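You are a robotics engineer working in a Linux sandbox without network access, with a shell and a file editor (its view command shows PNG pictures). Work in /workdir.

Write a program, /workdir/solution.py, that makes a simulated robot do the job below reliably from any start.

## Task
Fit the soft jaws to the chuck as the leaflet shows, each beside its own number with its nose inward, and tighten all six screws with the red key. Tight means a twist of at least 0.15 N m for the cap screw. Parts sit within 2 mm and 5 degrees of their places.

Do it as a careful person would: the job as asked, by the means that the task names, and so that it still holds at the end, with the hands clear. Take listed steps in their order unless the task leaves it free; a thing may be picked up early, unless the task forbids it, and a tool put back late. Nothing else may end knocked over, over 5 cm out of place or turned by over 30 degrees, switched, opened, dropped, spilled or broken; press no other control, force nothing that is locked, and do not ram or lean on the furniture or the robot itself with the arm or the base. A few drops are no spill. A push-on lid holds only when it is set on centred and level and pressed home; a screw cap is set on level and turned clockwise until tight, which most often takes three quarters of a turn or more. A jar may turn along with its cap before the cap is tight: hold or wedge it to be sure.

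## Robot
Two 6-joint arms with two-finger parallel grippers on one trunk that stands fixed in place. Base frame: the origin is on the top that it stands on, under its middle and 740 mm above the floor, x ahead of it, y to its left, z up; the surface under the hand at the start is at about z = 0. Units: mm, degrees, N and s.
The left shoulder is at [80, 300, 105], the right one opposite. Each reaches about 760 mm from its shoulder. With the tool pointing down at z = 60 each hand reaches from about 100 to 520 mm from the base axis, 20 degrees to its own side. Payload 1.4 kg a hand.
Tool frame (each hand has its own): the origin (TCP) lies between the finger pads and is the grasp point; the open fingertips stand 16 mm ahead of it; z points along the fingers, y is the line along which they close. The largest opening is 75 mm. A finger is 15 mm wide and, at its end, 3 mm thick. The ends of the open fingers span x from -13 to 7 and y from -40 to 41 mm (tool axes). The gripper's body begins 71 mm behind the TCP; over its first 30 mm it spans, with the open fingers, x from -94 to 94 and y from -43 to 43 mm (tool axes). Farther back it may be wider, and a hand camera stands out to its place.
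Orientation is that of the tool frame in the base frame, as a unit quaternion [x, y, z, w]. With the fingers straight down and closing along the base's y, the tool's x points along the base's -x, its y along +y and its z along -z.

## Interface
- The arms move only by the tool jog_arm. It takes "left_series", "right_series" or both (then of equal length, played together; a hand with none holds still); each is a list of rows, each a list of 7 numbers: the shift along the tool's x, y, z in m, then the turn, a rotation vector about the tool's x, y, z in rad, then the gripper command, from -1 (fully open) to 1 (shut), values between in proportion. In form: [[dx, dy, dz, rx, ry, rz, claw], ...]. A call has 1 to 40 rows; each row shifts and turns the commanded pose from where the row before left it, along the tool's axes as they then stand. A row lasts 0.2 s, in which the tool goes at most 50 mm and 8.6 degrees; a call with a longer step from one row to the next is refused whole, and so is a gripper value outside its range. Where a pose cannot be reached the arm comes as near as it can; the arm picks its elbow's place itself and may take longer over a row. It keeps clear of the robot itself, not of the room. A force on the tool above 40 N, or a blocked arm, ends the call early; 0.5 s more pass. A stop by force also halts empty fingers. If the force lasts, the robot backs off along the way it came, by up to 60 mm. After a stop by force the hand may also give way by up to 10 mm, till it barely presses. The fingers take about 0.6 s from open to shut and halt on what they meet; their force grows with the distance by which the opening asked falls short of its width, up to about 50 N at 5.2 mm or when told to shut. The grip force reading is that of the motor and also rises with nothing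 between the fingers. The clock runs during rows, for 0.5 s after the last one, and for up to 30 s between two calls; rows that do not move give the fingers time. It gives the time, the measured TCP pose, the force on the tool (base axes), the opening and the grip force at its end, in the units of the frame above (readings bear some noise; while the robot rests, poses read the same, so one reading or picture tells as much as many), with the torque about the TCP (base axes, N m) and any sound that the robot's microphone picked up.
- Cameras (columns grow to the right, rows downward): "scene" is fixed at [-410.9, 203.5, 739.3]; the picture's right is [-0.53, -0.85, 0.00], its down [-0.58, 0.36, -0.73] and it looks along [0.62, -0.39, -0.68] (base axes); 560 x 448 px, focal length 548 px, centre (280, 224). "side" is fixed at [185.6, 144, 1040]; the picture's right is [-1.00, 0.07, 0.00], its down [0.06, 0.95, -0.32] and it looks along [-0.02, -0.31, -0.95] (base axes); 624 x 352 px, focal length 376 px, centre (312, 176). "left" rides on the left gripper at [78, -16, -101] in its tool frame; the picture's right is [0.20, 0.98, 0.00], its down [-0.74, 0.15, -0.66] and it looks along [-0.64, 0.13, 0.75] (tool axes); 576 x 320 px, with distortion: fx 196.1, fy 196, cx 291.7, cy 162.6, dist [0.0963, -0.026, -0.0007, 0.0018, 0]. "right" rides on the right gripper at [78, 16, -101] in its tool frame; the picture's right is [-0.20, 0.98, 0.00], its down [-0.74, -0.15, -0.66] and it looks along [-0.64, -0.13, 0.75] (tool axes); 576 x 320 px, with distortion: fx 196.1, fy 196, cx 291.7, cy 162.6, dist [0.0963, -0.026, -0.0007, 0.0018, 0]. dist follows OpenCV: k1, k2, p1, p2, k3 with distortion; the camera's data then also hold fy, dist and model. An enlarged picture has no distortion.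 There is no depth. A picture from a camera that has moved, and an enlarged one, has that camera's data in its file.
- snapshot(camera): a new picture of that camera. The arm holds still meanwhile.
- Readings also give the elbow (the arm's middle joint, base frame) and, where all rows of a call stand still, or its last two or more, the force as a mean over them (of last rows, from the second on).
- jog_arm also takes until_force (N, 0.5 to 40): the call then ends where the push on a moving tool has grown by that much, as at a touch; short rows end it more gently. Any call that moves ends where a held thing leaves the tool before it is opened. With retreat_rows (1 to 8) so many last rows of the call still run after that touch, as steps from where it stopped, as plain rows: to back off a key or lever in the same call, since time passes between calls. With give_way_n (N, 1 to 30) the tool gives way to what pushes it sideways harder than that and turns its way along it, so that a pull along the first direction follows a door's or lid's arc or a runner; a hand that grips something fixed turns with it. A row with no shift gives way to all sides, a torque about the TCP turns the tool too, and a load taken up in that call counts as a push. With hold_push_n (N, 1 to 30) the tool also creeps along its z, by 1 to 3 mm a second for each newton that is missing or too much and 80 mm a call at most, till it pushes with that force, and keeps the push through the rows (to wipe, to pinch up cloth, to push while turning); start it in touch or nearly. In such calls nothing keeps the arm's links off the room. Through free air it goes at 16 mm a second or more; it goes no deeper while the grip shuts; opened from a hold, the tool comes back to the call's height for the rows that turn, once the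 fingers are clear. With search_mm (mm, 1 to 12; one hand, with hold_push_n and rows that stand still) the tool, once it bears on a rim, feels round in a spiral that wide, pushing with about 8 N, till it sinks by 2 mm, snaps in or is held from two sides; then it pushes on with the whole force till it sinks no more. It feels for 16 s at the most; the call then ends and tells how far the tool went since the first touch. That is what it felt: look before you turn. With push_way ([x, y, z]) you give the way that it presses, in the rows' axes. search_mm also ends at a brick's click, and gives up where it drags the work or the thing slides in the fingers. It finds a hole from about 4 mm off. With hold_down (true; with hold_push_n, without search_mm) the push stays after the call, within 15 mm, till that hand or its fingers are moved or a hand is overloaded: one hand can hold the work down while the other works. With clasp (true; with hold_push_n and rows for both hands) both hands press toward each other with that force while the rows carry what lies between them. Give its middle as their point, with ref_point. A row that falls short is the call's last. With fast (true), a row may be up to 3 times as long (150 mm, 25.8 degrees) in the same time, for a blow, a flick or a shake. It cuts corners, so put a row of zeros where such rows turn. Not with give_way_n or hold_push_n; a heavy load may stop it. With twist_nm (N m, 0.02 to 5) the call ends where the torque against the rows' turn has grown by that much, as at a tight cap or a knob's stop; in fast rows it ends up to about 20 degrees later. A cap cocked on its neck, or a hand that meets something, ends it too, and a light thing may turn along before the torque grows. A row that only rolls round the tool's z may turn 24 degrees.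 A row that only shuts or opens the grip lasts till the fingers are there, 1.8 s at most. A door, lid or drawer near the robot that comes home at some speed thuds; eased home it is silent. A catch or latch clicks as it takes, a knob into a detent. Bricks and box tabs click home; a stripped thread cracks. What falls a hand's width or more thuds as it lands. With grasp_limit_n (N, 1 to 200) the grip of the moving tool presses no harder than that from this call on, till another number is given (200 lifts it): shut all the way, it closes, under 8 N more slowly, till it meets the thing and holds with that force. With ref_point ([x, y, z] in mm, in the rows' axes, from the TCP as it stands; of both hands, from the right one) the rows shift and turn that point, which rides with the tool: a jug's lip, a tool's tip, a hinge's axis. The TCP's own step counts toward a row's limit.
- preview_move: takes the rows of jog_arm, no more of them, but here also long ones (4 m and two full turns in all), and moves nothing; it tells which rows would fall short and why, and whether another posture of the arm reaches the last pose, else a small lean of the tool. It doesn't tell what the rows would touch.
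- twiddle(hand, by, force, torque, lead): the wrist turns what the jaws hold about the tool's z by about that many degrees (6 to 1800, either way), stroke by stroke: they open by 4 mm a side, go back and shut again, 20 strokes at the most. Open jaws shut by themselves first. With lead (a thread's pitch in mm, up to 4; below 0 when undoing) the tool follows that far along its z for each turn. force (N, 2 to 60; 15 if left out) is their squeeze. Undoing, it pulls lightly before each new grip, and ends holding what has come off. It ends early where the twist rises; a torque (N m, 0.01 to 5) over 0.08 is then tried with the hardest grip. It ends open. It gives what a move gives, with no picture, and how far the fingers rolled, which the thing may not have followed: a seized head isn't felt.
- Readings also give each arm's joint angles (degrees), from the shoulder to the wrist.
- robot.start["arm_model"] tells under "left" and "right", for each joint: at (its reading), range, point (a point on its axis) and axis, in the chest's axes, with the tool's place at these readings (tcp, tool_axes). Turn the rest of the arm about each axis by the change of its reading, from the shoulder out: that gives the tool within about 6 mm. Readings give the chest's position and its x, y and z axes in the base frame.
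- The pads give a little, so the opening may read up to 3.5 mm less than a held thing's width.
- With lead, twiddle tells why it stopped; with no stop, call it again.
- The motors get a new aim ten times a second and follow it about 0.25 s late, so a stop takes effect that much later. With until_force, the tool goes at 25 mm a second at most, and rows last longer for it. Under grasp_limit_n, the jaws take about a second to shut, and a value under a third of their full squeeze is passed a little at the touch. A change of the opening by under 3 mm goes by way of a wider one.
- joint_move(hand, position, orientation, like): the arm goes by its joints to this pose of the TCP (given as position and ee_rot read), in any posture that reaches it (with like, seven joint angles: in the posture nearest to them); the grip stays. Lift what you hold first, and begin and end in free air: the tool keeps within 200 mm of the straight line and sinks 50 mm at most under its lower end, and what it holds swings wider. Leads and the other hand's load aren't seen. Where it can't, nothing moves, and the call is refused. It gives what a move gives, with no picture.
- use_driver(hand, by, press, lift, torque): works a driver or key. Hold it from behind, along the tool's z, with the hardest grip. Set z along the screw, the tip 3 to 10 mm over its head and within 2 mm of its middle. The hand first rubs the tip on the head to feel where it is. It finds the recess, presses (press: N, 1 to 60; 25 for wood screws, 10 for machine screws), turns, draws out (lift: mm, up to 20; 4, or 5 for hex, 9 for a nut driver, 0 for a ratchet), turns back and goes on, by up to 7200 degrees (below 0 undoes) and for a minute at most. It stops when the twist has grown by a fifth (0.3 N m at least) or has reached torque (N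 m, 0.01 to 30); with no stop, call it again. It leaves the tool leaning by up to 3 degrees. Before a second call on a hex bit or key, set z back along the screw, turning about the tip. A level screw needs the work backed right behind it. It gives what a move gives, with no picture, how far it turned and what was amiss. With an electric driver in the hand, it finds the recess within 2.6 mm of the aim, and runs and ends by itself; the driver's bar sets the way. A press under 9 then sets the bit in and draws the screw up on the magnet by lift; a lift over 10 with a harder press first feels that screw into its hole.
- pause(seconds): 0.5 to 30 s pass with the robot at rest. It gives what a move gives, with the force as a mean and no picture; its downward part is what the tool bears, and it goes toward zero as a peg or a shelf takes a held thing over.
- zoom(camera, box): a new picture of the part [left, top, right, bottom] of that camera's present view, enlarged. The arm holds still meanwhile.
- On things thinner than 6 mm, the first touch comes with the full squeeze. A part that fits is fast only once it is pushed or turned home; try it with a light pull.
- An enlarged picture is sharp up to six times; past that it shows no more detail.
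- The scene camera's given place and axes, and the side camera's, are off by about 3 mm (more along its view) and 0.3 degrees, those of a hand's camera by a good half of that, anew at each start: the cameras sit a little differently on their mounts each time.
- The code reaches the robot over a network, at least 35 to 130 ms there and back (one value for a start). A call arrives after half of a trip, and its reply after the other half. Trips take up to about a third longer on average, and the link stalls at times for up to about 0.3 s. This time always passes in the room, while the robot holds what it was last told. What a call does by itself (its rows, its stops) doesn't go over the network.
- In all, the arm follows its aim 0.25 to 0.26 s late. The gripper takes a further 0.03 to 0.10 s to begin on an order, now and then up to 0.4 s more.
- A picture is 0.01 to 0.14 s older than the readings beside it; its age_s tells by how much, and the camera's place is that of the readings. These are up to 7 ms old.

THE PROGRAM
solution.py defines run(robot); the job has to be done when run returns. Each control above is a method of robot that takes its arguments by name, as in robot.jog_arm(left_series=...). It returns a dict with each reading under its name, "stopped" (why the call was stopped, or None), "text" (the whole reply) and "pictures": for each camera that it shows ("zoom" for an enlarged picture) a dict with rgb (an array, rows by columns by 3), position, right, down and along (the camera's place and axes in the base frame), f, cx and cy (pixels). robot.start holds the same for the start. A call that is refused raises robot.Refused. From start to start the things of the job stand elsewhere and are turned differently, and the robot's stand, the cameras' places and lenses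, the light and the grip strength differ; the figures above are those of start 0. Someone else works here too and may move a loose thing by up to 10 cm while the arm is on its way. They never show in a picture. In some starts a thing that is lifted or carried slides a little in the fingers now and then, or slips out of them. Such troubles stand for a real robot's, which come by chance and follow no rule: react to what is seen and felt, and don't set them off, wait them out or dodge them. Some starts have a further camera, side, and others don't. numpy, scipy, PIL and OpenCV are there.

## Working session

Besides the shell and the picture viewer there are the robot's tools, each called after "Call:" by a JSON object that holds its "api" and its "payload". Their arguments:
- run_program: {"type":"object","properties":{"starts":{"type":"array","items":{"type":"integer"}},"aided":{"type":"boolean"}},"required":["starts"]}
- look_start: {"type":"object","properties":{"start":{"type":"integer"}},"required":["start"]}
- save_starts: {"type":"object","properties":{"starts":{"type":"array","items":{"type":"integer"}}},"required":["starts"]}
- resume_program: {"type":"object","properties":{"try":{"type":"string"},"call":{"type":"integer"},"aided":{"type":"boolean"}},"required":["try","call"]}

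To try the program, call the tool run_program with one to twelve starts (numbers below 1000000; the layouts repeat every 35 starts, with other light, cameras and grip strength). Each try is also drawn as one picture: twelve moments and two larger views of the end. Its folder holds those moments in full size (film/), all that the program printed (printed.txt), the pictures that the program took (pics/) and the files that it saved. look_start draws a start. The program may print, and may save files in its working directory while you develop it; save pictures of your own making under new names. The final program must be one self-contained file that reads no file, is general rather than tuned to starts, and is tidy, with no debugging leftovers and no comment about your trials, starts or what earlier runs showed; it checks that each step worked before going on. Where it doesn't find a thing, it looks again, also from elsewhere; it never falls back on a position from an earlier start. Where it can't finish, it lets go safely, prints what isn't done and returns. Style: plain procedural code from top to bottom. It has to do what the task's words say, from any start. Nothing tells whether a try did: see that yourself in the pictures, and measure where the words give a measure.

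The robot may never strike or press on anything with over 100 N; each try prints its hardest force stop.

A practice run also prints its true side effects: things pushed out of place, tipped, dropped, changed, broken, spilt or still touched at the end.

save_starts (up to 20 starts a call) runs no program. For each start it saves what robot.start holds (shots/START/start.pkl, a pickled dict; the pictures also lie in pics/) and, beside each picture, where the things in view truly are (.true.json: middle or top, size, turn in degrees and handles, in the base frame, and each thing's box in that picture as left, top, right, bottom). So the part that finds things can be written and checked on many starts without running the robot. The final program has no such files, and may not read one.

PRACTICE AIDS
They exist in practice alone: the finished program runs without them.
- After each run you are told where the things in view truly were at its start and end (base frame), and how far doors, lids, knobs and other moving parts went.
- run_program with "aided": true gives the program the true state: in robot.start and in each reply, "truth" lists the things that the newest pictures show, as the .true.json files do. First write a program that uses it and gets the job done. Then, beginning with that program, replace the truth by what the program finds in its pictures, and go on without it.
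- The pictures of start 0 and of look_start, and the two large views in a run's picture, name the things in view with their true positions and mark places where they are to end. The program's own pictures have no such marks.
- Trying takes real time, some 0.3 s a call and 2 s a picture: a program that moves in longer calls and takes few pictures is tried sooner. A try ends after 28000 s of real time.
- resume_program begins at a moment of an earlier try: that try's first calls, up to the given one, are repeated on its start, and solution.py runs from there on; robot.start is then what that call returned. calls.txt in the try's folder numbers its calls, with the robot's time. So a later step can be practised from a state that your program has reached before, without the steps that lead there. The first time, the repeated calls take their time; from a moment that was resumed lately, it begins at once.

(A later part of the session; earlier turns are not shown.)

```bash
cd /workdir/dev; cat m1.py m4.py
```

```text
import cv2
import numpy as np
from functools import partial
from itertools import product
from types import SimpleNamespace as Bag
from scipy.optimize import least_squares
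from scipy.spatial.transform import Rotation

# ---------------------------------------------------------------- geometry

DEG = np.pi / 180
UP = np.array([0., 0., 1.])
DOWNWARD = np.diag([-1., 1., -1.])
def dbg(*a):  # DBG
    print(*a, file=open("dbg.txt", "a"))  # DBG
D6 = np.array([1, 1, 1, DEG, DEG, DEG])  # DBG


def turn(vector):
    return cv2.Rodrigues(np.asarray(vector, float))[0]


def turn_of(R):
    return Rotation.from_matrix(R).as_rotvec()


def spin(axis, angle):
    """Rotation matrices about a coordinate axis (0, 1, 2), for any array of angles in radians."""
    angle = np.asarray(angle, float)
    i, j = (axis + 1) % 3, (axis + 2) % 3
    R = np.zeros(angle.shape + (3, 3))
    R[..., axis, axis] = 1
    R[..., i, i] = R[..., j, j] = np.cos(angle)
    R[..., j, i] = np.sin(angle)
    R[..., i, j] = -R[..., j, i]
    return R


def frame(p=(0, 0, 0), R=np.eye(3)):
    p, R = np.asarray(p, float), np.asarray(R, float)
    T = np.zeros(np.broadcast_shapes(p.shape[:-1], R.shape[:-2]) + (4, 4))
    T[..., :3, :3], T[..., :3, 3], T[..., 3, 3] = R, p, 1
    return T


def inverse(T):
    return np.linalg.inv(T)


def apply(T, points):
    return np.asarray(points, float) @ np.swapaxes(T[..., :3, :3], -1, -2) + (T[..., None, :3, 3] if T.ndim > 2 else T[:3, 3])


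def nudge(v):
    return frame(v[:3], turn(v[3:]))


def between(A, B):
    D = inverse(A) @ B
    return np.r_[D[:3, 3], turn_of(D[:3, :3])]


def shifted(T, by):
    return frame(by) @ T


def flat(x, y, z, yaw):
    return frame((x, y, z), spin(2, yaw * DEG))


def yaw_of(T):
    return np.arctan2(T[1, 0], T[0, 0]) / DEG


def wrap(angle, period=360):
    return (angle + period / 2) % period - period / 2


def unit(v):
    return v / (np.linalg.norm(v, axis=-1, keepdims=True) + 1e-12)


def polar(radius, angle, z=0.):
    return np.stack(np.broadcast_arrays(radius * np.cos(angle * DEG), radius * np.sin(angle * DEG), z), -1)


def facing(yaw, tilt, lean=0.):
    """Tool axes: fingers down, tilted toward the heading (camera below them) and leant sideways."""
    return spin(2, np.asarray(yaw) * DEG) @ spin(1, -np.asarray(tilt) * DEG) @ DOWNWARD @ spin(0, np.asarray(lean) * DEG)


def grid(*axes):
    return [a.ravel().astype(float) for a in np.meshgrid(*axes, indexing="ij")]


# ---------------------------------------------------------------- the arm

LOW = np.array([-140, -86, 24, -86, -80, -116]) * DEG
HIGH = np.array([140, 110, 170, 86.5, 80, 116]) * DEG
SLACK = np.array([.2, .27, .33, .3, .3, .25]) * DEG
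GIVE = np.array([1, 1, 1, 7., 7, 7])


class Trouble(Exception):
    """A step that can't be done as it was begun."""


def read_pose(reading, hand):
    return frame(reading[hand + "_position"], Rotation.from_quat(reading[hand + "_ee_rot"]).as_matrix())


def make_arm(robot, hand):
    """Link lengths and camera mount from the robot's own description."""
    start = robot.start
    model, picture = start["arm_model"][hand], start["pictures"][hand]
    chest = np.array(start["chest position"], float)
    point, axis = np.array(model["point"], float), unit(np.array(model["axis"], float))
    axes = Rotation.from_matrix(np.array(model["tool_axes"]).T).as_matrix()
    wrist = point[5] + axis[5] * ((point[6] - point[5]) @ axis[5])
    upper, fore = point[3] - point[1], point[4] - point[3]
    arm = Bag(robot=robot, hand=hand, base=point[0, :2], height=point[1, 2] + chest[2],
              offset=np.linalg.norm((point[1] - point[0])[:2]), upper=np.linalg.norm(upper), fore=np.linalg.norm(fore),
              crook=model["at"][3] * DEG - np.arctan2(np.cross(upper, fore) @ axis[3], upper @ fore),
              neck=np.linalg.norm(wrist - point[4]), tcp=axes.T @ (np.array(model["tcp"]) - wrist))
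    tool = frame(start[hand + "_position"], axes)
    arm.lens = {k: picture[k] for k in ("f", "cx", "cy", "dist")}
    arm.size = picture["rgb"].shape[1::-1]
    arm.stated_mount = arm.mount = inverse(tool) @ camera_pose(picture)
    arm.bias, arm.sag, arm.lift = np.zeros(6), np.zeros(6), 0.
    arm.claw, arm.held, arm.samples, arm.blocked, arm.floor, arm.daring = -1., None, [], [], 105., 0
    arm.dice = np.random.default_rng(0)
    take_reading(arm, start)
    arm.aim, arm.way = arm.q.copy(), np.zeros(6)
    return arm


def forward(arm, q, links=False):
    q = np.asarray(q, float)
    yaw = spin(2, q[..., 0])

    def link(pitch, length):
        return length * (yaw @ spin(1, pitch))[..., 2]
    pitch = q[..., 1] + q[..., 2] + q[..., 3] - np.pi
    shoulder = np.r_[arm.base, arm.height] + arm.offset * yaw[..., 0]
    elbow = shoulder + link(q[..., 1], arm.upper)
    hinge = elbow + link(q[..., 1] + q[..., 2] - arm.crook, arm.fore)
    wrist = hinge - link(pitch, arm.neck)
    neck = yaw @ spin(1, pitch) @ DOWNWARD
    R = neck @ spin(0, q[..., 4]) @ spin(2, q[..., 5])
    T = frame(wrist + R @ arm.tcp, R)
    return (T, shoulder, elbow, hinge, wrist, neck) if links else T


def backward(arm, T):
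    R = T[..., :3, :3]
    wrist = T[..., :3, 3] - R @ arm.tcp
    dx, dy = wrist[..., 0] - arm.base[0], wrist[..., 1] - arm.base[1]
    yaw = np.arctan2(dy, dx)
    M = spin(2, -yaw) @ R
    pitch = np.arctan2(-M[..., 0, 2], -M[..., 2, 2])
    r = np.hypot(dx, dy) - arm.offset + arm.neck * np.sin(pitch)
    z = wrist[..., 2] - arm.height + arm.neck * np.cos(pitch)
    bend = np.arccos(np.clip((r * r + z * z - arm.upper ** 2 - arm.fore ** 2) / (2 * arm.upper * arm.fore), -1, 1))
    shoulder = np.arctan2(r, z) - np.arctan2(arm.fore * np.sin(bend), arm.upper + arm.fore * np.cos(bend))
    elbow = bend + arm.crook
    return np.stack([yaw, shoulder, elbow, wrap(pitch + np.pi - shoulder - elbow, 2 * np.pi),
                     np.arcsin(np.clip(-M[..., 1, 2], -1, 1)), np.arctan2(M[..., 1, 0], M[..., 1, 1])], -1)


def droop(arm, q):
    """Lever of the hand's weight about each joint, in units of 100 mm."""
    T, shoulder, elbow, hinge, wrist, neck = forward(arm, q, True)
    weight = wrist + 90 * T[..., :3, 2]

    def lever(point, axis):
        return -(np.cross(axis, weight - point))[..., 2] / 100
    zero = np.zeros(np.shape(q)[:-1])
    side = neck[..., 1]
    return np.stack([zero, lever(shoulder, side), lever(elbow, side), lever(hinge, side), lever(wrist, neck[..., 0]), zero], -1)


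def true_pose(arm, q=None):
    q = arm.q if q is None else q
    return shifted(forward(arm, q + arm.bias + arm.sag * droop(arm, q)), arm.lift * UP)


def joints_for(arm, T):
    """The joint readings at which the tool truly stands at T."""
    q = backward(arm, shifted(T, -arm.lift * UP))
    return q - arm.bias - arm.sag * droop(arm, q)


def room(q):
    """Degrees left to the nearest joint limit. The wrist of a stretched arm isn't bent down all the way."""
    return np.minimum(np.minimum(q - LOW, HIGH - q).min(-1), 54 * DEG + .6 * q[..., 2] - q[..., 3]) / DEG


def take_reading(arm, reading):
    arm.reading = reading
    arm.q = backward(arm, read_pose(reading, arm.hand))
    arm.gap = reading[arm.hand + "_finger_gap"]


def lose(arm, thing, why):
    """Forget a thing that isn't where it was, but remember where to begin looking for it."""
    arm.things[:] = [t for t in arm.things if t is not thing]
    arm.hints[thing.kind] = thing.pose[:3, 3]
    raise Trouble("the %s %s" % (thing.kind, why))


def play(arm, aims, **options):
    """Send joint aims as rows of jog_arm. Returns why it stopped, or None."""
    path = [arm.aim]
    for q in aims:
        n = 1
        while True:
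            part = path[-1] + (q - path[-1]) * np.arange(n + 1)[:, None] / n
            T = forward(arm, part)
            D = inverse(T[:-1]) @ T[1:]
            if np.linalg.norm(D[:, :3, 3], axis=1).max() < 45 and np.linalg.norm(turn_of(D[:, :3, :3]), axis=1).max() < 8.3 * DEG:
                break
            n += 1
        path += list(part[1:])
    path = np.array(path)
    T = forward(arm, path)
    D = inverse(T[:-1]) @ T[1:]
    rows = np.c_[D[:, :3, 3] / 1000, turn_of(D[:, :3, :3]), np.full(len(D), arm.claw)].tolist()
    for k in range(0, len(rows), 40):
        reading = arm.robot.jog_arm(**{arm.hand + "_series": rows[k:k + 40]}, **options)
        take_reading(arm, reading)
        stop, dropped = reading["stopped"], arm.held and arm.gap < arm.held.width - 3.5
        if "out of reach" in reading["text"]: dbg("SHORT", [l for l in reading["text"].split("\n") if "out of reach" in l])  # DBG
        if "out of reach" in reading["text"]:
            stop = "out of reach"
        if stop or dropped:
            dbg("STOP", stop, arm.gap, arm.q / DEG)
            arm.aim, arm.way = arm.q.copy(), np.zeros(6)
        if dropped:
            thing, arm.held = arm.held, None
            thing.pose, arm.claw = true_pose(arm) @ arm.grip, -.2
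            play(arm, [arm.aim] * 2)
            lose(arm, thing, "slipped from the fingers")
        if stop:
            if not options or stop == "out of reach":
                arm.blocked.append(path[min(np.argmin(np.abs(path - arm.q).max(1)) + 1, len(path) - 1)])
            return stop
    for step in np.diff(path, axis=0):
        arm.way = np.clip(arm.way + step / SLACK, -1, 1)
    arm.aim = path[-1]
    return None


def camera_pose(picture):
    axes = np.c_[picture["right"], picture["down"], picture["along"]]
    return frame(picture["position"], Rotation.from_matrix(axes).as_matrix())


def lens_pixels(arm, X):
    """Pixels, in the hand camera's plain picture, of points given in its own frame."""
    x = X[..., :2] / np.maximum(X[..., 2:], 1)
    r2 = np.minimum((x * x).sum(-1, keepdims=True), 3.5)
    k = arm.lens["dist"]
    return arm.lens["f"] * x * (1 + k[0] * r2 + k[1] * r2 * r2) + [arm.lens["cx"], arm.lens["cy"]]


def zoom_box(size, pixels, pad):
    size = np.array(size, float)
    low, high = np.clip(pixels.min(0) - pad, 0, size), np.clip(pixels.max(0) + pad, 0, size)
    half = size / 2 * np.clip(((high - low) / size).max(), 1 / 6, 1)
    middle = np.clip((low + high) / 2, half, size - half)
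    return [int(round(v)) for v in np.r_[middle - half, middle + half]]


def look(arm, points=None, pad=8, box=None):
    """An enlarged picture of the hand camera that holds these points of the room."""
    pose = true_pose(arm) @ arm.mount
    if box is None:
        box = zoom_box(arm.size, lens_pixels(arm, apply(inverse(pose), points)), pad)
    picture = arm.robot.zoom(camera=arm.hand, box=box)["pictures"]["zoom"]
    return Bag(rgb=picture["rgb"], f=picture["f"], cx=picture["cx"], cy=picture["cy"], pose=pose, q=arm.q.copy(), gap=arm.gap)
from m3 import *

# ---------------------------------------------------------------- keeping clear


def hand_beads(arm, gap):
    """Balls (x, y, z, radius) that fill the hand, in the tool's frame."""
    beads = []
    for z, back in ((15.5, -6), (11, -12), (6, -18), (0, -25), (-8, -35), (-17, -47), (-27, -60), (-38, -92)):
        r = 1.5 + (15.5 - z) * .16
        beads += [(x, s * (gap / 2 + r), z, r) for s in (-1, 1) for x in np.linspace(back + r, 6.5 - r, 3 + (back < -20) + (back < -50))]
    wide = max(43, gap / 2 + 24) - 15
    beads += [(x, y, -61, 17) for x, y in zip(*grid(np.linspace(-82, -7, 4), np.linspace(-wide, wide, 4)))]
    beads += [(-44, 0, z, 36) for z in (-100, -135, -170)]
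    eye = arm.stated_mount[:3, 3]
    return np.array(beads + [(*(eye + [7, 0, -4]), 24), (45, eye[1], -112, 16), (12, eye[1] / 2, -112, 18)])


def thing_beads(thing, pose):
    beads = []
    for T, half, _ in thing.solids:
        axis, r = np.argmax(half), np.sort(half)[1]
        along = np.linspace(r - half[axis], half[axis] - r, int(half[axis] / max(r, 5)) + 2)
        beads.append(np.c_[apply(pose @ T, along[:, None] * np.eye(3)[axis]), np.full(len(along), r)])
    return np.vstack(beads)


def distance(points, things):
    """From each point to the nearest of these things, up to 100 mm."""
    flat_points = points.reshape(-1, 3)
    nearest = np.full(len(flat_points), 100.)
    for thing in things:
        hull = corners(thing)
        near = np.nonzero(((flat_points > hull.min(0) - 100) & (flat_points < hull.max(0) + 100)).all(1))[0]
        for T, half, radius in thing.solids:
            p = np.abs(apply(inverse(thing.pose @ T), flat_points[near])) - half
            a, b = p[:, 0] + radius, p[:, 1] + radius
            side = np.hypot(np.maximum(a, 0), np.maximum(b, 0)) + np.minimum(np.maximum(a, b), 0) - radius
            d = np.hypot(np.maximum(side, 0), np.maximum(p[:, 2], 0)) + np.minimum(np.maximum(side, p[:, 2]), 0)
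            nearest[near] = np.minimum(nearest[near], d - getattr(thing, "berth", 0))
    return nearest.reshape(points.shape[:-1])


def arm_beads(arm, q):
    """Balls along the links behind it, in the room."""
    T, shoulder, elbow, hinge, wrist, _ = forward(arm, q, True)
    places = [wrist, hinge] + [hinge + (elbow - hinge) * k / 4 for k in range(1, 5)] + [(elbow + shoulder) / 2]
    return np.stack(places, -2), np.array([42, 45, 40, 40, 40, 48, 45])


def arm_as_thing(arm):
    T, shoulder, elbow, hinge, wrist, _ = forward(arm, arm.q + arm.bias, True)
    hand = (T @ frame((0, 0, -90)), np.array([100., 65, 108]), 0.)
    return Bag(kind="arm", pose=np.eye(4), berth=28, solids=[rod(shoulder, elbow, 45), rod(elbow, hinge, 45), rod(hinge, wrist, 45), hand])


def make_mast():
    """The post that leans back between the arms."""
    return Bag(kind="mast", pose=np.eye(4), solids=[solid((-6, 0, 20), (52, 52, 20), 52), rod(np.array([0., 0, 40]), np.array([-200., 0, 470]), 28)])


def body_distance(arm, points):
    """From each point to the room that the robot keeps free round its mast and the feet of its arms."""
    foot, rooms = np.r_[np.abs(arm.base), 0], []
    points = np.where([False, True, False], np.abs(points), points)
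    for a, way, radius in ((foot + (0, -74, 17), (0, 148, 0), 49), (foot, (2, 0, 105), 62), ((-8, 0, 0), (0, 0, 3), 69),
                           ((-6, 0, 31), (-205, 0, 420), 44), ((-108, 0, 241), (-103, 0, 210), 70)):
        along = np.clip((points - a) @ way / np.dot(way, way), 0, 1)
        rooms.append(np.linalg.norm(points - a - along[..., None] * way, axis=-1) - radius)
    return np.min(rooms, 0)


def clearance(arm, q, gap=None, skip=(), load=True, floor=0.):
    """Room in mm between the arm at each of these joint readings and everything known. The robot judges its own body by the readings."""
    q = np.atleast_2d(q)
    beads = hand_beads(arm, arm.gap if gap is None else gap)
    if arm.held and load:
        beads = np.vstack([beads, thing_beads(arm.held, arm.grip)])
    links, radii = arm_beads(arm, q + arm.bias)
    points, radii = np.concatenate([apply(true_pose(arm, q), beads[:, :3]), links], 1), np.r_[beads[:, 3], radii]
    read = np.concatenate([apply(forward(arm, q), beads[:, :3]), arm_beads(arm, q)[0][:, :-1]], 1)
    things = [t for t in arm.things if t is not arm.held and not any(t is s for s in skip)] + [arm_as_thing(arm.other)]
    free = (np.minimum(distance(points, things), points[..., 2] - floor) - radii).min(1)
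    return np.min([free, (body_distance(arm, read) - radii[:-1]).min(1)] + [span(q, blocked) - 4 for blocked in arm.blocked], 0)


def rate(arm, poses, gap=None, skip=(), load=True, floor=0.):
    """For each pose, the degrees to the joints' limits and the room around the arm (-99: out of reach)."""
    q = joints_for(arm, poses)
    spare = np.where(np.linalg.norm((true_pose(arm, q) - poses)[:, :3, 3], axis=1) < 1, room(q), -99)
    free = np.full(len(q), -99.)
    if (spare > 0).any():
        free[spare > 0] = clearance(arm, q[spare > 0], gap, skip, load, floor)
    return spare, free


def span(a, b):
    return np.abs((a - b) * [2.5, 2.5, 2, 1.2, 1, .8]).max(-1) / DEG


def way_is_free(arm, a, b, margin, ends):
    """Near its ends a way need not be roomier than they are."""
    n = int(span(a, b) / 4) + 2
    s = np.linspace(0, 1, n + 1)[1:-1]
    need = np.minimum(margin, np.minimum(ends[0] - 2 + .2 * s * span(a, b), ends[1] - 2 + .2 * (1 - s) * span(a, b)))
    return (clearance(arm, a + s[:, None] * (b - a), floor=arm.floor) >= need).all()


def route(arm, goal, margin=22):
    """Joint aims that lead from here to the goal without touching anything."""
    ends = np.array([arm.q, goal])
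    free = clearance(arm, ends, floor=arm.floor)
    if way_is_free(arm, arm.q, goal, margin, free):
        return [goal]
    rng, T = arm.dice, true_pose(arm, ends)
    raised = np.concatenate([frame(rng.normal(0, 12, (40, 3)) + rng.uniform(15, 130, (40, 1)) * UP) @ t for t in T])
    mixed = ends[0] + rng.uniform(-.1, 1.1, (220, 1)) * (ends[1] - ends[0]) + rng.normal(0, [15, 20, 20, 25, 15, 20], (220, 6)) * DEG
    nodes = np.clip(np.vstack([joints_for(arm, raised), mixed - [0, 15 * DEG, 0, 0, 0, 0]]), LOW + DEG, HIGH - DEG)
    nodes = nodes[clearance(arm, nodes, floor=arm.floor) > margin + 3]
    nodes = nodes[np.argsort(span(nodes, ends[0]) + span(nodes, ends[1]))][:110]
    outward, inward = [], []
    for node in nodes:
        leaves, arrives = (way_is_free(arm, ends[k], node, margin, (free[k], 99)) for k in (0, 1))
        if leaves and arrives:
            return [node, goal]
        for a, b in [(node, b) for b in inward[:6] if leaves] + [(a, node) for a in outward[:6] if arrives]:
            if way_is_free(arm, a, b, margin, (99, 99)):
                return [a, b, goal]
        outward, inward = outward + [node] * int(leaves), inward + [node] * int(arrives)
    if margin > 8:
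        return route(arm, goal, margin / 2)
    raise Trouble("no free way for the " + arm.hand + " arm")


# ---------------------------------------------------------------- moving


def eased(start, aims, pace):
    """The way through these aims in steps of about pace degrees that begin and end gently."""
    path = np.array([start] + list(aims))
    along = np.r_[0, np.cumsum(span(path[1:], path[:-1]) + 1e-6)]
    n = int(along[-1] / pace) + 3
    steps = np.minimum(np.minimum(np.arange(1, n + 1), np.arange(n, 0, -1)) / 2.5, 1)
    at = np.union1d(np.cumsum(steps) / steps.sum() * along[-1] * (1 - 1e-9), along[1:-1])
    return np.stack([np.interp(at, along, path[:, j]) for j in range(6)], 1)


def heed(arm, share):
    """In free air the readings show how far the arm's aim has crept from where it is thought to be."""
    arm.aim = arm.aim + share * (arm.q + arm.way * SLACK - arm.aim)


def travel(arm, T):
    """Go to the pose by a free way. An arm that ends short of it is urged on once."""
    goal = np.clip(joints_for(arm, T), LOW, HIGH)
    for _ in range(4):
        if not play(arm, eased(arm.aim, route(arm, goal), 9 if arm.held else 12)):
            if span(arm.q, goal) < 10:
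                return heed(arm, .7)
            dbg("travel short", (arm.q - goal) / DEG)
            if not play(arm, eased(arm.aim, [goal + np.clip(goal - arm.q, -8 * DEG, 8 * DEG)], 6)) and span(arm.q, goal) < 8:
                return heed(arm, 1)
            arm.blocked.append(goal)
            break
    raise Trouble("the " + arm.hand + " arm is blocked")


def line(arm, A, B, step):
    """Joint readings along the straight way from A to B, about step mm or degrees apart."""
    v = between(A, B)
    n = int(np.ceil(max(np.linalg.norm(v[:3]), np.linalg.norm(v[3:]) / DEG, 1e-3) / step))
    return joints_for(arm, np.array([A @ nudge(v * k / n) for k in range(1, n + 1)]))


def levers(arm, q, point):
    """How a point of the tool moves (mm) and turns (rad) per radian of each joint."""
    T, moved = true_pose(arm, q), true_pose(arm, q + 1e-5 * np.eye(6))
    return np.c_[apply(moved, np.array([point], float))[:, 0] - apply(T, point), turn_of(moved[:, :3, :3] @ T[:3, :3].T)].T / 1e-5


def pressing(arm, q, point):
    """The change of aim, a millimetre deep, that pushes this point of the tool straight down."""
    rise = levers(arm, q, point)[2]
    return -rise * GIVE / (rise ** 2 @ GIVE)


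def with_lead(arm, path):
    """Aims that run ahead of the path by as much as the joints' friction holds them back."""
    aims, way, last = [], arm.way, arm.aim - arm.way * SLACK
    for q in path:
        way, last = np.clip(way + (q - last) / (.5 * SLACK), -1, 1), q
        aims.append(np.clip(q + way * SLACK, LOW - DEG, HIGH + DEG))
    return aims, way


def aimed_pose(arm):
    return true_pose(arm, arm.aim - arm.way * SLACK)


def follow(arm, path, **options):
    aims, way = with_lead(arm, path)
    stop = play(arm, aims, **options)
    arm.way = 0 * way if stop else way
    return stop


def glide(arm, T, step=8.):
    if follow(arm, line(arm, aimed_pose(arm), T, step)):
        raise Trouble("the " + arm.hand + " hand is held up")


def withdraw(arm):
    """Raise the hand out of the reach of what lies on the table."""
    T = true_pose(arm)
    path = line(arm, T, shifted(T, np.clip(130 - T[2, 3], 0, 50) * UP), 8)
    if room(path[0]) > -1:
        follow(arm, path[room(path) > -1])


def settle(arm, T, point=(0, 0, 0), within=.8, tries=5):
    """Shake the joints free of their friction until this point of the tool rests where T puts it."""
    goal = joints_for(arm, T)
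    for k in range(tries):
        play(arm, [goal + a * SLACK for a in (1.8, -1.6, 1.3, -1.1, .9, -.7, 0)])
        arm.way = np.zeros(6)
        miss = apply(true_pose(arm), point) - apply(T, point)
        if np.linalg.norm(miss * [1, 1, .4]) < within:
            break
        heed(arm, .7 if k == 0 else .4)
    return miss


def set_gap(arm, gap, **options):
    arm.claw = float(np.clip(1 - gap / 37.5, -1, 1))
    return play(arm, [arm.aim] * 2, **options)
```

```bash
cd /workdir/dev; cat m6.py m7.py
```

```text
from m5 import *

# ---------------------------------------------------------------- holding things


def rate_stack(arm, poses, heights, gap, skip, floor=0.):
    """The least joint room and clearance over these heights above the poses; after failures, tighter places pass."""
    ratings = np.array([rate(arm, shifted(poses, h * UP), gap, skip, False, floor) for h in heights])
    return ratings[:, 0].min(0), ratings[:, 1].min(0) + arm.daring


def merit(spare, free, enough=(12, 10)):
    return np.where((spare > 1.5) & (free > 1), np.minimum(spare / enough[0], 1) + np.minimum(free / enough[1], 1), -9)


def held_pose(arm):
    return true_pose(arm) @ arm.grip


def check_grip(arm, reach, spread, guesses=((np.eye(4),),)):
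    """Measure how the thing lies in the hand."""
    thing = arm.held
    thing.pose = held_pose(arm)
    picture = prepare(look(arm, corners(thing), 8), None if thing.kind == "key" else arm.mount)
    found = max((locate(picture, thing, thing.pose @ slips, reach, spread, False) for slips in guesses), key=lambda found: found.share)
    dbg("in hand", round(found.share, 2), found.count, between(thing.pose, found.pose) / D6, "gap", arm.gap)
    if found.share > .55:
        arm.grip = inverse(true_pose(arm)) @ found.pose
    return found.share > .55


def check_load(arm):
    """Look at the jaw or screw in the hand; if it isn't where it was, it has slid between the fingers."""
    if arm.held.kind == "jaw":
        return check_grip(arm, 5, (3, 3, 3, 3, 5, 3)) or check_grip(arm, 22, (10, 3, 10, 3, 20, 3))
    return check_grip(arm, 4, (.7, .5, .7, 1, 1.5, 1)) or check_grip(arm, 10, (4, .5, 4, 1, 15, 1))


def close_on(arm, thing, pose, widths):
    """Shut the fingers on a thing that stands at this pose; their opening tells whether they have it."""
    before = arm.gap
    set_gap(arm, 0)
    dbg("grasp", thing.kind, arm.gap, arm.reading[arm.hand + "_grip_force"])
    if not widths[0] < arm.gap < widths[1]:
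        set_gap(arm, before)
        glide(arm, shifted(aimed_pose(arm) @ frame((0, 0, -30)), 15 * UP))
        lose(arm, thing, "wasn't caught")
    arm.held, arm.grip, thing.width = thing, inverse(true_pose(arm)) @ pose, min(arm.gap, widths[0] + 3)


def let_go(arm, gap):
    arm.held.pose = held_pose(arm)
    arm.held = None
    set_gap(arm, gap)


def tip_of(arm):
    return held_pose(arm)[:3, 3]


def held_yaw(arm, near):
    return near + wrap(yaw_of(held_pose(arm)) - near)


def station(place, yaw, push=0., lean=(0, 0, 0)):
    """A pose for the held thing, with the millimetres by which to push on it there. lean: where its top leans to, in degrees."""
    return frame(place, turn(np.cross(UP, lean) * DEG) @ spin(2, yaw * DEG)), push


def steer(arm, stations, **options):
    """Bring the held thing through these stations; where the wrist can't bend far enough, it leans a little."""
    poses, pushes = (np.array(a) for a in zip(*stations))
    for _ in range(4):
        path = joints_for(arm, poses @ inverse(arm.grip))
        excess = np.clip(path[:, 3] - HIGH[3] + .1 * DEG * pushes, 0, 3 * DEG)
        poses[:, :3, :3] = spin(2, path[:, 0]) @ spin(1, -.8 * excess) @ spin(2, -path[:, 0]) @ poses[:, :3, :3]
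    if room(path).min() < -2.5:
        raise Trouble("the " + arm.held.kind + " can't be brought there")
    return follow(arm, [q + push * pressing(arm, q, arm.grip[:3, 3]) if push else q for q, push in zip(path, pushes)], **options)


def swing(place, start, end, pace, push=0.):
    return [station(place, yaw, push) for yaw in np.linspace(start, end, int(np.ceil(abs(end - start) / pace + .01)) + 1)[1:]]


def straight(arm, level, yaw, step=4.):
    """Stations straight up or down from where the tip is."""
    tip = tip_of(arm)
    return [station([*tip[:2], z], yaw) for z in np.linspace(tip[2], level, int(abs(level - tip[2]) / step) + 2)[1:]]


def goes_on_down(arm, level, yaw):
    """Whether a tip that is pushed on a hole's mouth at this level has found the way in."""
    tip = tip_of(arm)
    if tip[2] < level - 2.8:
        steer(arm, [station([*tip[:2], level - z], yaw, 6) for z in (2, 4, 6, 7)])
        dbg("   deeper", tip_of(arm)[2] - level)
    return tip_of(arm)[2] < level - 8


def set_down(arm, pose):
    """Stand the held thing on the table."""
    travel(arm, shifted(pose, 35 * UP) @ inverse(arm.grip))
    check_load(arm)
    steer(arm, [(shifted(pose, z * UP), push) for z, push in ((30, 0), (24, 0), (18, 0), (13, 0), (9, 0), (6, 0), (3, 0), (1, 1), (0, 3), (-1, 5), (-2, 6))])
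    dbg("set down", tip_of(arm) - pose[:3, 3], between(pose, held_pose(arm))[3:] / DEG)
    steer(arm, [(frame(tip_of(arm), pose[:3, :3]), 0)])
    let_go(arm, arm.gap + 20)
    glide(arm, shifted(aimed_pose(arm), 45 * UP))
from m6 import *

# ---------------------------------------------------------------- the key

PROUD, PITCH = 6.5, 1.25
WORK_TILT, BLIND_TILT = 35., 62.


def mouth_of(hole):
    return apply(hole.jaw.pose, (hole.x, 0, 30))


def key_hold(tilt):
    """The tool's pose in the key's frame when the fingers hold its handle, at this angle to its shaft."""
    R = facing(0 * tilt, tilt)
    return frame([-12, 0, 99] - R @ [0, 0, -6], R)


def key_tilt(arm):
    return np.arctan2(arm.grip[2, 0], -arm.grip[2, 2]) / DEG


def creep_of(arm):
    """How far the key's handle has worked its way out of its place between the fingers."""
    return apply(key_hold(key_tilt(arm)) @ arm.grip, 100 * UP) - 100 * UP


def swivelled(arm, tilts):
    """The tool's poses in the held key's frame, were the key to turn between the fingers to these tilts."""
    return shifted(key_hold(tilts), (inverse(arm.grip) - key_hold(key_tilt(arm)))[:3, 3])


def key_slips(shifts, leans):
    """Ways in which the key's handle can shift and turn between the fingers."""
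    x, lean = grid(shifts, leans)
    return frame(np.c_[x, 0 * x, 0 * x] + 100 * UP, spin(1, lean * DEG)) @ frame(-100 * UP)


def check_key(arm):
    """Measure how the key lies in the hand, in pictures of its handle and its tip. Returns the latter.

    Past BLIND_TILT the tip is out of the camera's sight, and only a close fit is believed.
    """
    key, spread = arm.held, (5, 2, 5, 1, 5, 1)
    for enough in (.82, .55):
        pose = held_pose(arm)
        handle, tip = (prepare(look(arm, points)) for points in (apply(pose, np.c_[tuple(grid((-40, 40), (-9, 9), (82, 110)))]), box_about(pose[:3, 3], 22)))
        found = locate(handle, key, pose @ key_slips(0, range(-6, 7, 3)), 4, spread, False)
        found = fit([handle, tip], found.pose, key.outline, spread, reaches=(5, 3, 2.5, 2.5))
        dbg("      key", round(found.share, 2), found.count, between(pose, found.pose) / D6, "gap", arm.gap)
        if found.share > enough:
            key.pose, arm.grip = found.pose, inverse(true_pose(arm)) @ found.pose
        if found.share > enough or key_tilt(arm) > BLIND_TILT:
            break
        check_grip(arm, 20, (15, 2, 15, 1, 15, 1), [key_slips((-10, 0, 10), lean) for lean in range(-15, 16, 3)])
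    return tip


def take_key(arm, key):
    """Hold the key deep between the fingers, along its handle, and draw it out."""
    yaw, tilt = grid((0, -8, 8, -16, 16), np.arange(WORK_TILT, 76, 5))
    holds, turns = key_hold(tilt), frame(R=spin(2, yaw * DEG))
    merits = merit(*rate_stack(arm, key.pose @ turns @ holds, (0, 25, 55), 44, [key]), (12, 10)) - tilt / 60 - np.abs(yaw) / 40
    best = np.argmax(merits)
    if merits[best] < -5:
        raise Trouble("the key is out of reach")
    set_gap(arm, 44)
    travel(arm, shifted(key.pose @ turns[best] @ holds[best] @ frame((0, 0, -50)), 25 * UP))
    picture, found = sight(arm, key, 16)
    dbg("key hover", yaw[best], tilt[best], found.share, found.count, between(key.pose, found.pose) / D6, found.doubt)
    if found.share < .55:
        lose(arm, key, "isn't where it was seen")
    key.pose, key.home = (flat(*apply(found.pose, z * UP) - z * UP, yaw_of(found.pose)) @ turns[best] for z in (90, 40))
    key.outline, key.astray = make_key(key.pose).outline, False
    T = key.pose @ holds[best]
    glide(arm, shifted(T, 8 * UP) @ frame((0, 0, -30)))
    heed(arm, .6)
    glide(arm, T, 5)
    close_on(arm, key, key.pose, (14, 21))
    glide(arm, shifted(T, 55 * UP), 5)
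    check_key(arm)


def swivel_key(arm, tilt):
    """Change the key's angle to the fingers: grip it lightly and lever its shaft against a jaw's side."""
    back, holds = np.sign(key_tilt(arm) - tilt), swivelled(arm, np.linspace(key_tilt(arm), tilt, 9))
    levering = shifted(holds, np.linspace(0, -12 * back - 2, 9)[:, None] * [1, 0, 0])
    walls = np.array([jaw.pose @ flat(-4, side * 16.4, 6, 90 * side * back + a) for jaw in of_kind(arm, "jaw") for side in (-1, 1) for a in (0, -12, 12)])
    merits = np.min([merit(*rate_stack(arm, walls @ hold, (0, 45), 18, []), (15, 10)) for hold in levering[[0, -1]]], 0) - (np.arange(len(walls)) % 3 > 0) / 4
    if merits.max() < -5:
        raise Trouble("there is no room to swivel the key")
    wall = walls[np.argmax(merits)]
    clear = wall @ frame((8 * back, 0, 0))
    travel(arm, shifted(clear, 45 * UP) @ holds[0])
    glide(arm, clear @ holds[0], 6)
    glide(arm, wall @ holds[0], 3)
    play(arm, [arm.aim] * 3, grasp_limit_n=10)
    follow(arm, joints_for(arm, wall @ levering))
    play(arm, [arm.aim] * 3, grasp_limit_n=200)
    arm.grip = inverse(holds[-1])
    glide(arm, clear @ holds[-1], 5)
    glide(arm, shifted(clear, 45 * UP) @ holds[-1])
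    check_key(arm)
    dbg("swivel", merits.max(), tilt, key_tilt(arm))


def feel_in(arm, mouth, yaw):
    """Feel the level beside the mouth of a hole, then set the tip down here and there about it, till it goes in."""
    beside = mouth + polar(13, yaw + 90)
    steer(arm, [station(beside + z * UP, yaw, max(0, min(4, 1 - z / 2))) for z in (13, 13, 10, 7, 4, 1, -2, -5, -8, -11, -14, -14)])
    short = mouth[2] - tip_of(arm)[2]
    dbg("   level", spin(2, -yaw * DEG) @ (tip_of(arm) - beside))
    if short > 15:
        return False
    arm.grip = arm.grip @ frame(short * UP)
    for k in range(24):
        spot = mouth + spin(2, yaw * DEG) @ (polar(np.sqrt(k), 137.5 * k) * [1.6, 1.1, 0])
        steer(arm, straight(arm, mouth[2] + 5, yaw) + [station(spot + z * UP, yaw, push) for z, push in ((5, 0), (5, 0), (3, 0), (1, 1), (0, 4), (-1, 8), (-2, 8), (-2, 8))])
        dbg("   feel", k, spin(2, -yaw * DEG) @ (tip_of(arm) - mouth))
        if goes_on_down(arm, mouth[2], yaw):
            return True
    return False


def put_key(arm):
    """Swivel the key so far that the arm reaches its holder, and stand it there. After a miss, measure it anew first."""
    key, home = arm.held, arm.held.home
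    yaw, foot = yaw_of(home), home[:3, 3]
    if key.astray and key_tilt(arm) > BLIND_TILT:
        swivel_key(arm, WORK_TILT)
    key.astray, tilts = True, np.r_[key_tilt(arm), np.arange(45, 83, 2.5)]
    merits = merit(*rate_stack(arm, home @ swivelled(arm, tilts), (0, 25, 55), 44, []), (16, 8)) - tilts / 60
    if merits[0] < -5 < merits.max():
        swivel_key(arm, tilts[np.argmax(merits)])
    travel(arm, shifted(home, 55 * UP) @ inverse(arm.grip))
    check_key(arm)
    settle(arm, shifted(home, 53 * UP) @ inverse(arm.grip), arm.grip[:3, 3])
    if not feel_in(arm, foot + 40 * UP, yaw):
        steer(arm, straight(arm, foot[2] + 55, yaw))
        raise Trouble("the key doesn't find its holder")
    steer(arm, straight(arm, foot[2] + .5, yaw))
    dbg("key down", tip_of(arm) - foot)
    if tip_of(arm)[2] > foot[2] + 12:
        steer(arm, straight(arm, foot[2] + 55, yaw))
        raise Trouble("the key sticks in its holder")
    key.outline = make_key(home, 36).outline
    let_go(arm, 44)
    glide(arm, shifted(aimed_pose(arm) @ frame((0, 0, -50)), 25 * UP))
    found = sight(arm, key, 12)[1]
    dbg("key home", found.share, found.count)
    if found.share < .55:
        lose(arm, key, "doesn't stand in its holder")


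def plan_strokes(arm, head):
    """The yaws between which the arm can turn the key on this screw; at the end it may lean a little."""
    yaws = bearing_of(arm, head) + np.arange(-80, 81)
    poses = frame(head, spin(2, yaws * DEG)) @ shifted(key_hold(WORK_TILT), creep_of(arm) * [-1, 0, 0])
    spare = room(joints_for(arm, poses))
    free = clearance(arm, joints_for(arm, shifted(poses, -8 * UP)), None, of_kind(arm, "jaw", "screw"), False)
    for n in (120, 70):
        merits = [min(spare[i] + .5, spare[i - n:i].min() + 2.5, free[i - n:i + 1].min() - 3) for i in range(n, len(yaws))]
        dbg("plan strokes", n, max(merits))
        if max(merits) > 0:
            start = yaws[n + np.argmax(np.minimum(merits, 9) - np.abs(np.arange(len(merits)) - len(merits) / 2) / 100)]
            return start, start - n
    raise Trouble("there is no room to turn the key")


def twist_on(arm):
    """The torque that the key's tip meets."""
    force, moment = (np.array(arm.reading[arm.hand + name], float) for name in ("_ft_force", "_moment"))
    return (moment + np.cross((true_pose(arm)[:3, 3] - tip_of(arm)) / 1000, force))[2]


def head_of(hole, jaw_pose):
    return apply(jaw_pose, (hole.x, 0, 30 + PROUD - min(hole.turned * PITCH / 360, 5)))


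def sight_head(arm, hole):
    """Look at the key and the jaw. Returns where the top of the screw's head is."""
    picture = check_key(arm)
    for thing in of_kind(arm, "screw", "key"):
        cover_thing(picture, thing, 1.)
    found = locate(picture, hole.jaw, [hole.jaw.pose], 7, (4, 4, 4, 1.5, 1.5, 2), False)
    dbg("      jaw", round(found.share, 2), found.count, spin(2, -yaw_of(held_pose(arm)) * DEG) @ (head_of(hole, found.pose) - head_of(hole, hole.jaw.pose)))
    return head_of(hole, found.pose if found.share > .65 and found.count > 12 else hole.jaw.pose)


def drag_in(arm, head, yaw, sweep):
    """Drag the leaning tip over the head till its edge catches, turn it by sweep, and wag it upright till it drops."""
    spare = [room(joints_for(arm, station(head, yaw, 0, polar(lean, yaw))[0] @ inverse(arm.grip))) for lean in (7, -7)]
    ahead = yaw + 180 * (spare[0] < min(0, spare[1]))
    way, side = polar(1, ahead), polar(6, ahead + 90)
    steer(arm, [station(head - 1.5 * way + z * UP, yaw, 0, lean * way) for z, lean in ((5, 4), (4, 7), (3, 7))])
    heed(arm, .5)
    drag = [station(head + x * way, yaw, push, 7 * way) for x, push in ((-1.5, 3), (-1.5, 9), (1, 9), (4, 9), (7, 9), (10, 9), (12, 9))]
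    stop = steer(arm, drag + [station(head + 7 * way, yaw - a, 9, 6 * way) for a in range(5, sweep + 1, 5)], twist_nm=.25)
    yaw = held_yaw(arm, yaw) + 3 if stop else yaw - sweep
    wag = [station(head + 7 * way + np.cos(a * DEG) * side, yaw + 3 * np.sin(a * DEG), 9, (6 - a / 105) * way) for a in range(0, 720, 90)]
    steer(arm, wag + [station(head + polar(1, 90 * i), yaw + a, 12) for i, a in enumerate((4, 4, -5, -5, 0))])


def find_socket(arm, hole, yaws):
    """Set the key into the screw, at the first of these yaws and sweeps that does it. Returns the key's yaw."""
    for k, (yaw, sweep) in enumerate(yaws):
        now, above = held_yaw(arm, yaw), head_of(hole, hole.jaw.pose) + 6 * UP
        steer(arm, straight(arm, above[2], now) + swing(above, now, yaw, 8) + [station(above, yaw)])
        head = sight_head(arm, hole)
        drag_in(arm, head + k // 2 * polar(.6, arm.dice.uniform(0, 360)), yaw, sweep)
        x, y, z = tip_of(arm) - head
        dbg("   entry", k, sweep, spin(2, -yaw * DEG) @ (x, y, z), round(held_yaw(arm, yaw) - yaw))
        if np.hypot(x, y) < 4 and z < .15 * k - 3.3:
            hole.turned += sweep / 2
            return held_yaw(arm, yaw)
    steer(arm, straight(arm, head[2] + 15, held_yaw(arm, yaw)))
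    raise Trouble("the key doesn't find a screw's socket")


def reseat_key(arm, yaw):
    """While the key stands in a socket, loosen the grip and push the fingers down to their place on its handle."""
    tip, hold = tip_of(arm), shifted(key_hold(WORK_TILT), creep_of(arm) * [-1, -1, 0])
    steer(arm, [station(tip, yaw, 4)] * 2)
    play(arm, [arm.aim] * 3, grasp_limit_n=1)
    arm.grip = inverse(hold)
    try:
        for push in range(4, 37, 4):
            steer(arm, [station(tip, yaw, push)] * 3)
            if tip_of(arm)[2] < tip[2] + 1.5:
                break
        steer(arm, [station(tip, yaw, 2)] * 2)
    finally:
        play(arm, [arm.aim] * 3, grasp_limit_n=200)
    arm.grip = inverse(true_pose(arm)) @ frame(tip, held_pose(arm)[:3, :3])
    check_key(arm)
    dbg("   reseated", push, creep_of(arm), round(key_tilt(arm), 1))


def wring(arm, yaw, end):
    """Turn on by a little at a time, till the twist is well past what is asked."""
    tip = tip_of(arm)
    for more in (3, 6, 9, 12):
        if yaw - more > end - 4:
            steer(arm, [station(tip, yaw - more, 8)] * 2)
            dbg("   wring", more, round(twist_on(arm), 2))
            if more > 3 and twist_on(arm) > .34:
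                steer(arm, [station(tip, held_yaw(arm, yaw) + 4)] * 2)
                return True
    return False


def tighten(arm, hole):
    """Turn one screw down in strokes till it is tight."""
    for _ in range(3):
        if abs(key_tilt(arm) - WORK_TILT) > 7:
            swivel_key(arm, WORK_TILT)
    start, end = plan_strokes(arm, head_of(hole, hole.jaw.pose))
    known, blind = [], [(start - 10, 60)] * 3 + [((start + end) / 2 + 30, 60)] * 4
    travel(arm, flat(*mouth_of(hole) + 24 * UP, start - 10) @ inverse(arm.grip))
    for _ in range(50):
        first = find_socket(arm, hole, known + blind)
        dbg("      crept", creep_of(arm), round(key_tilt(arm), 1))
        if creep_of(arm)[2] < -3.5 or abs(key_tilt(arm) - WORK_TILT) > 4:
            reseat_key(arm, first)
        before = tip_of(arm)
        stop = first - end > 10 and steer(arm, swing(before, first, end, 7.5, 12), twist_nm=.25)
        last = held_yaw(arm, first)
        hole.turned += first - last
        dbg("   stroke", round(hole.turned), tip_of(arm) - before, round(last - end), round(twist_on(arm), 2), bool(stop))
        hole.tight = bool(stop) and wring(arm, last, end)
        if hole.tight or hole.turned > 2800:
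            break
        known = [(last + 60 * ((start - last + 3) // 60), 0)]
    steer(arm, straight(arm, mouth_of(hole)[2] + 20, held_yaw(arm, first)))
    if not hole.tight:
        raise Trouble("a screw doesn't get tight")
```

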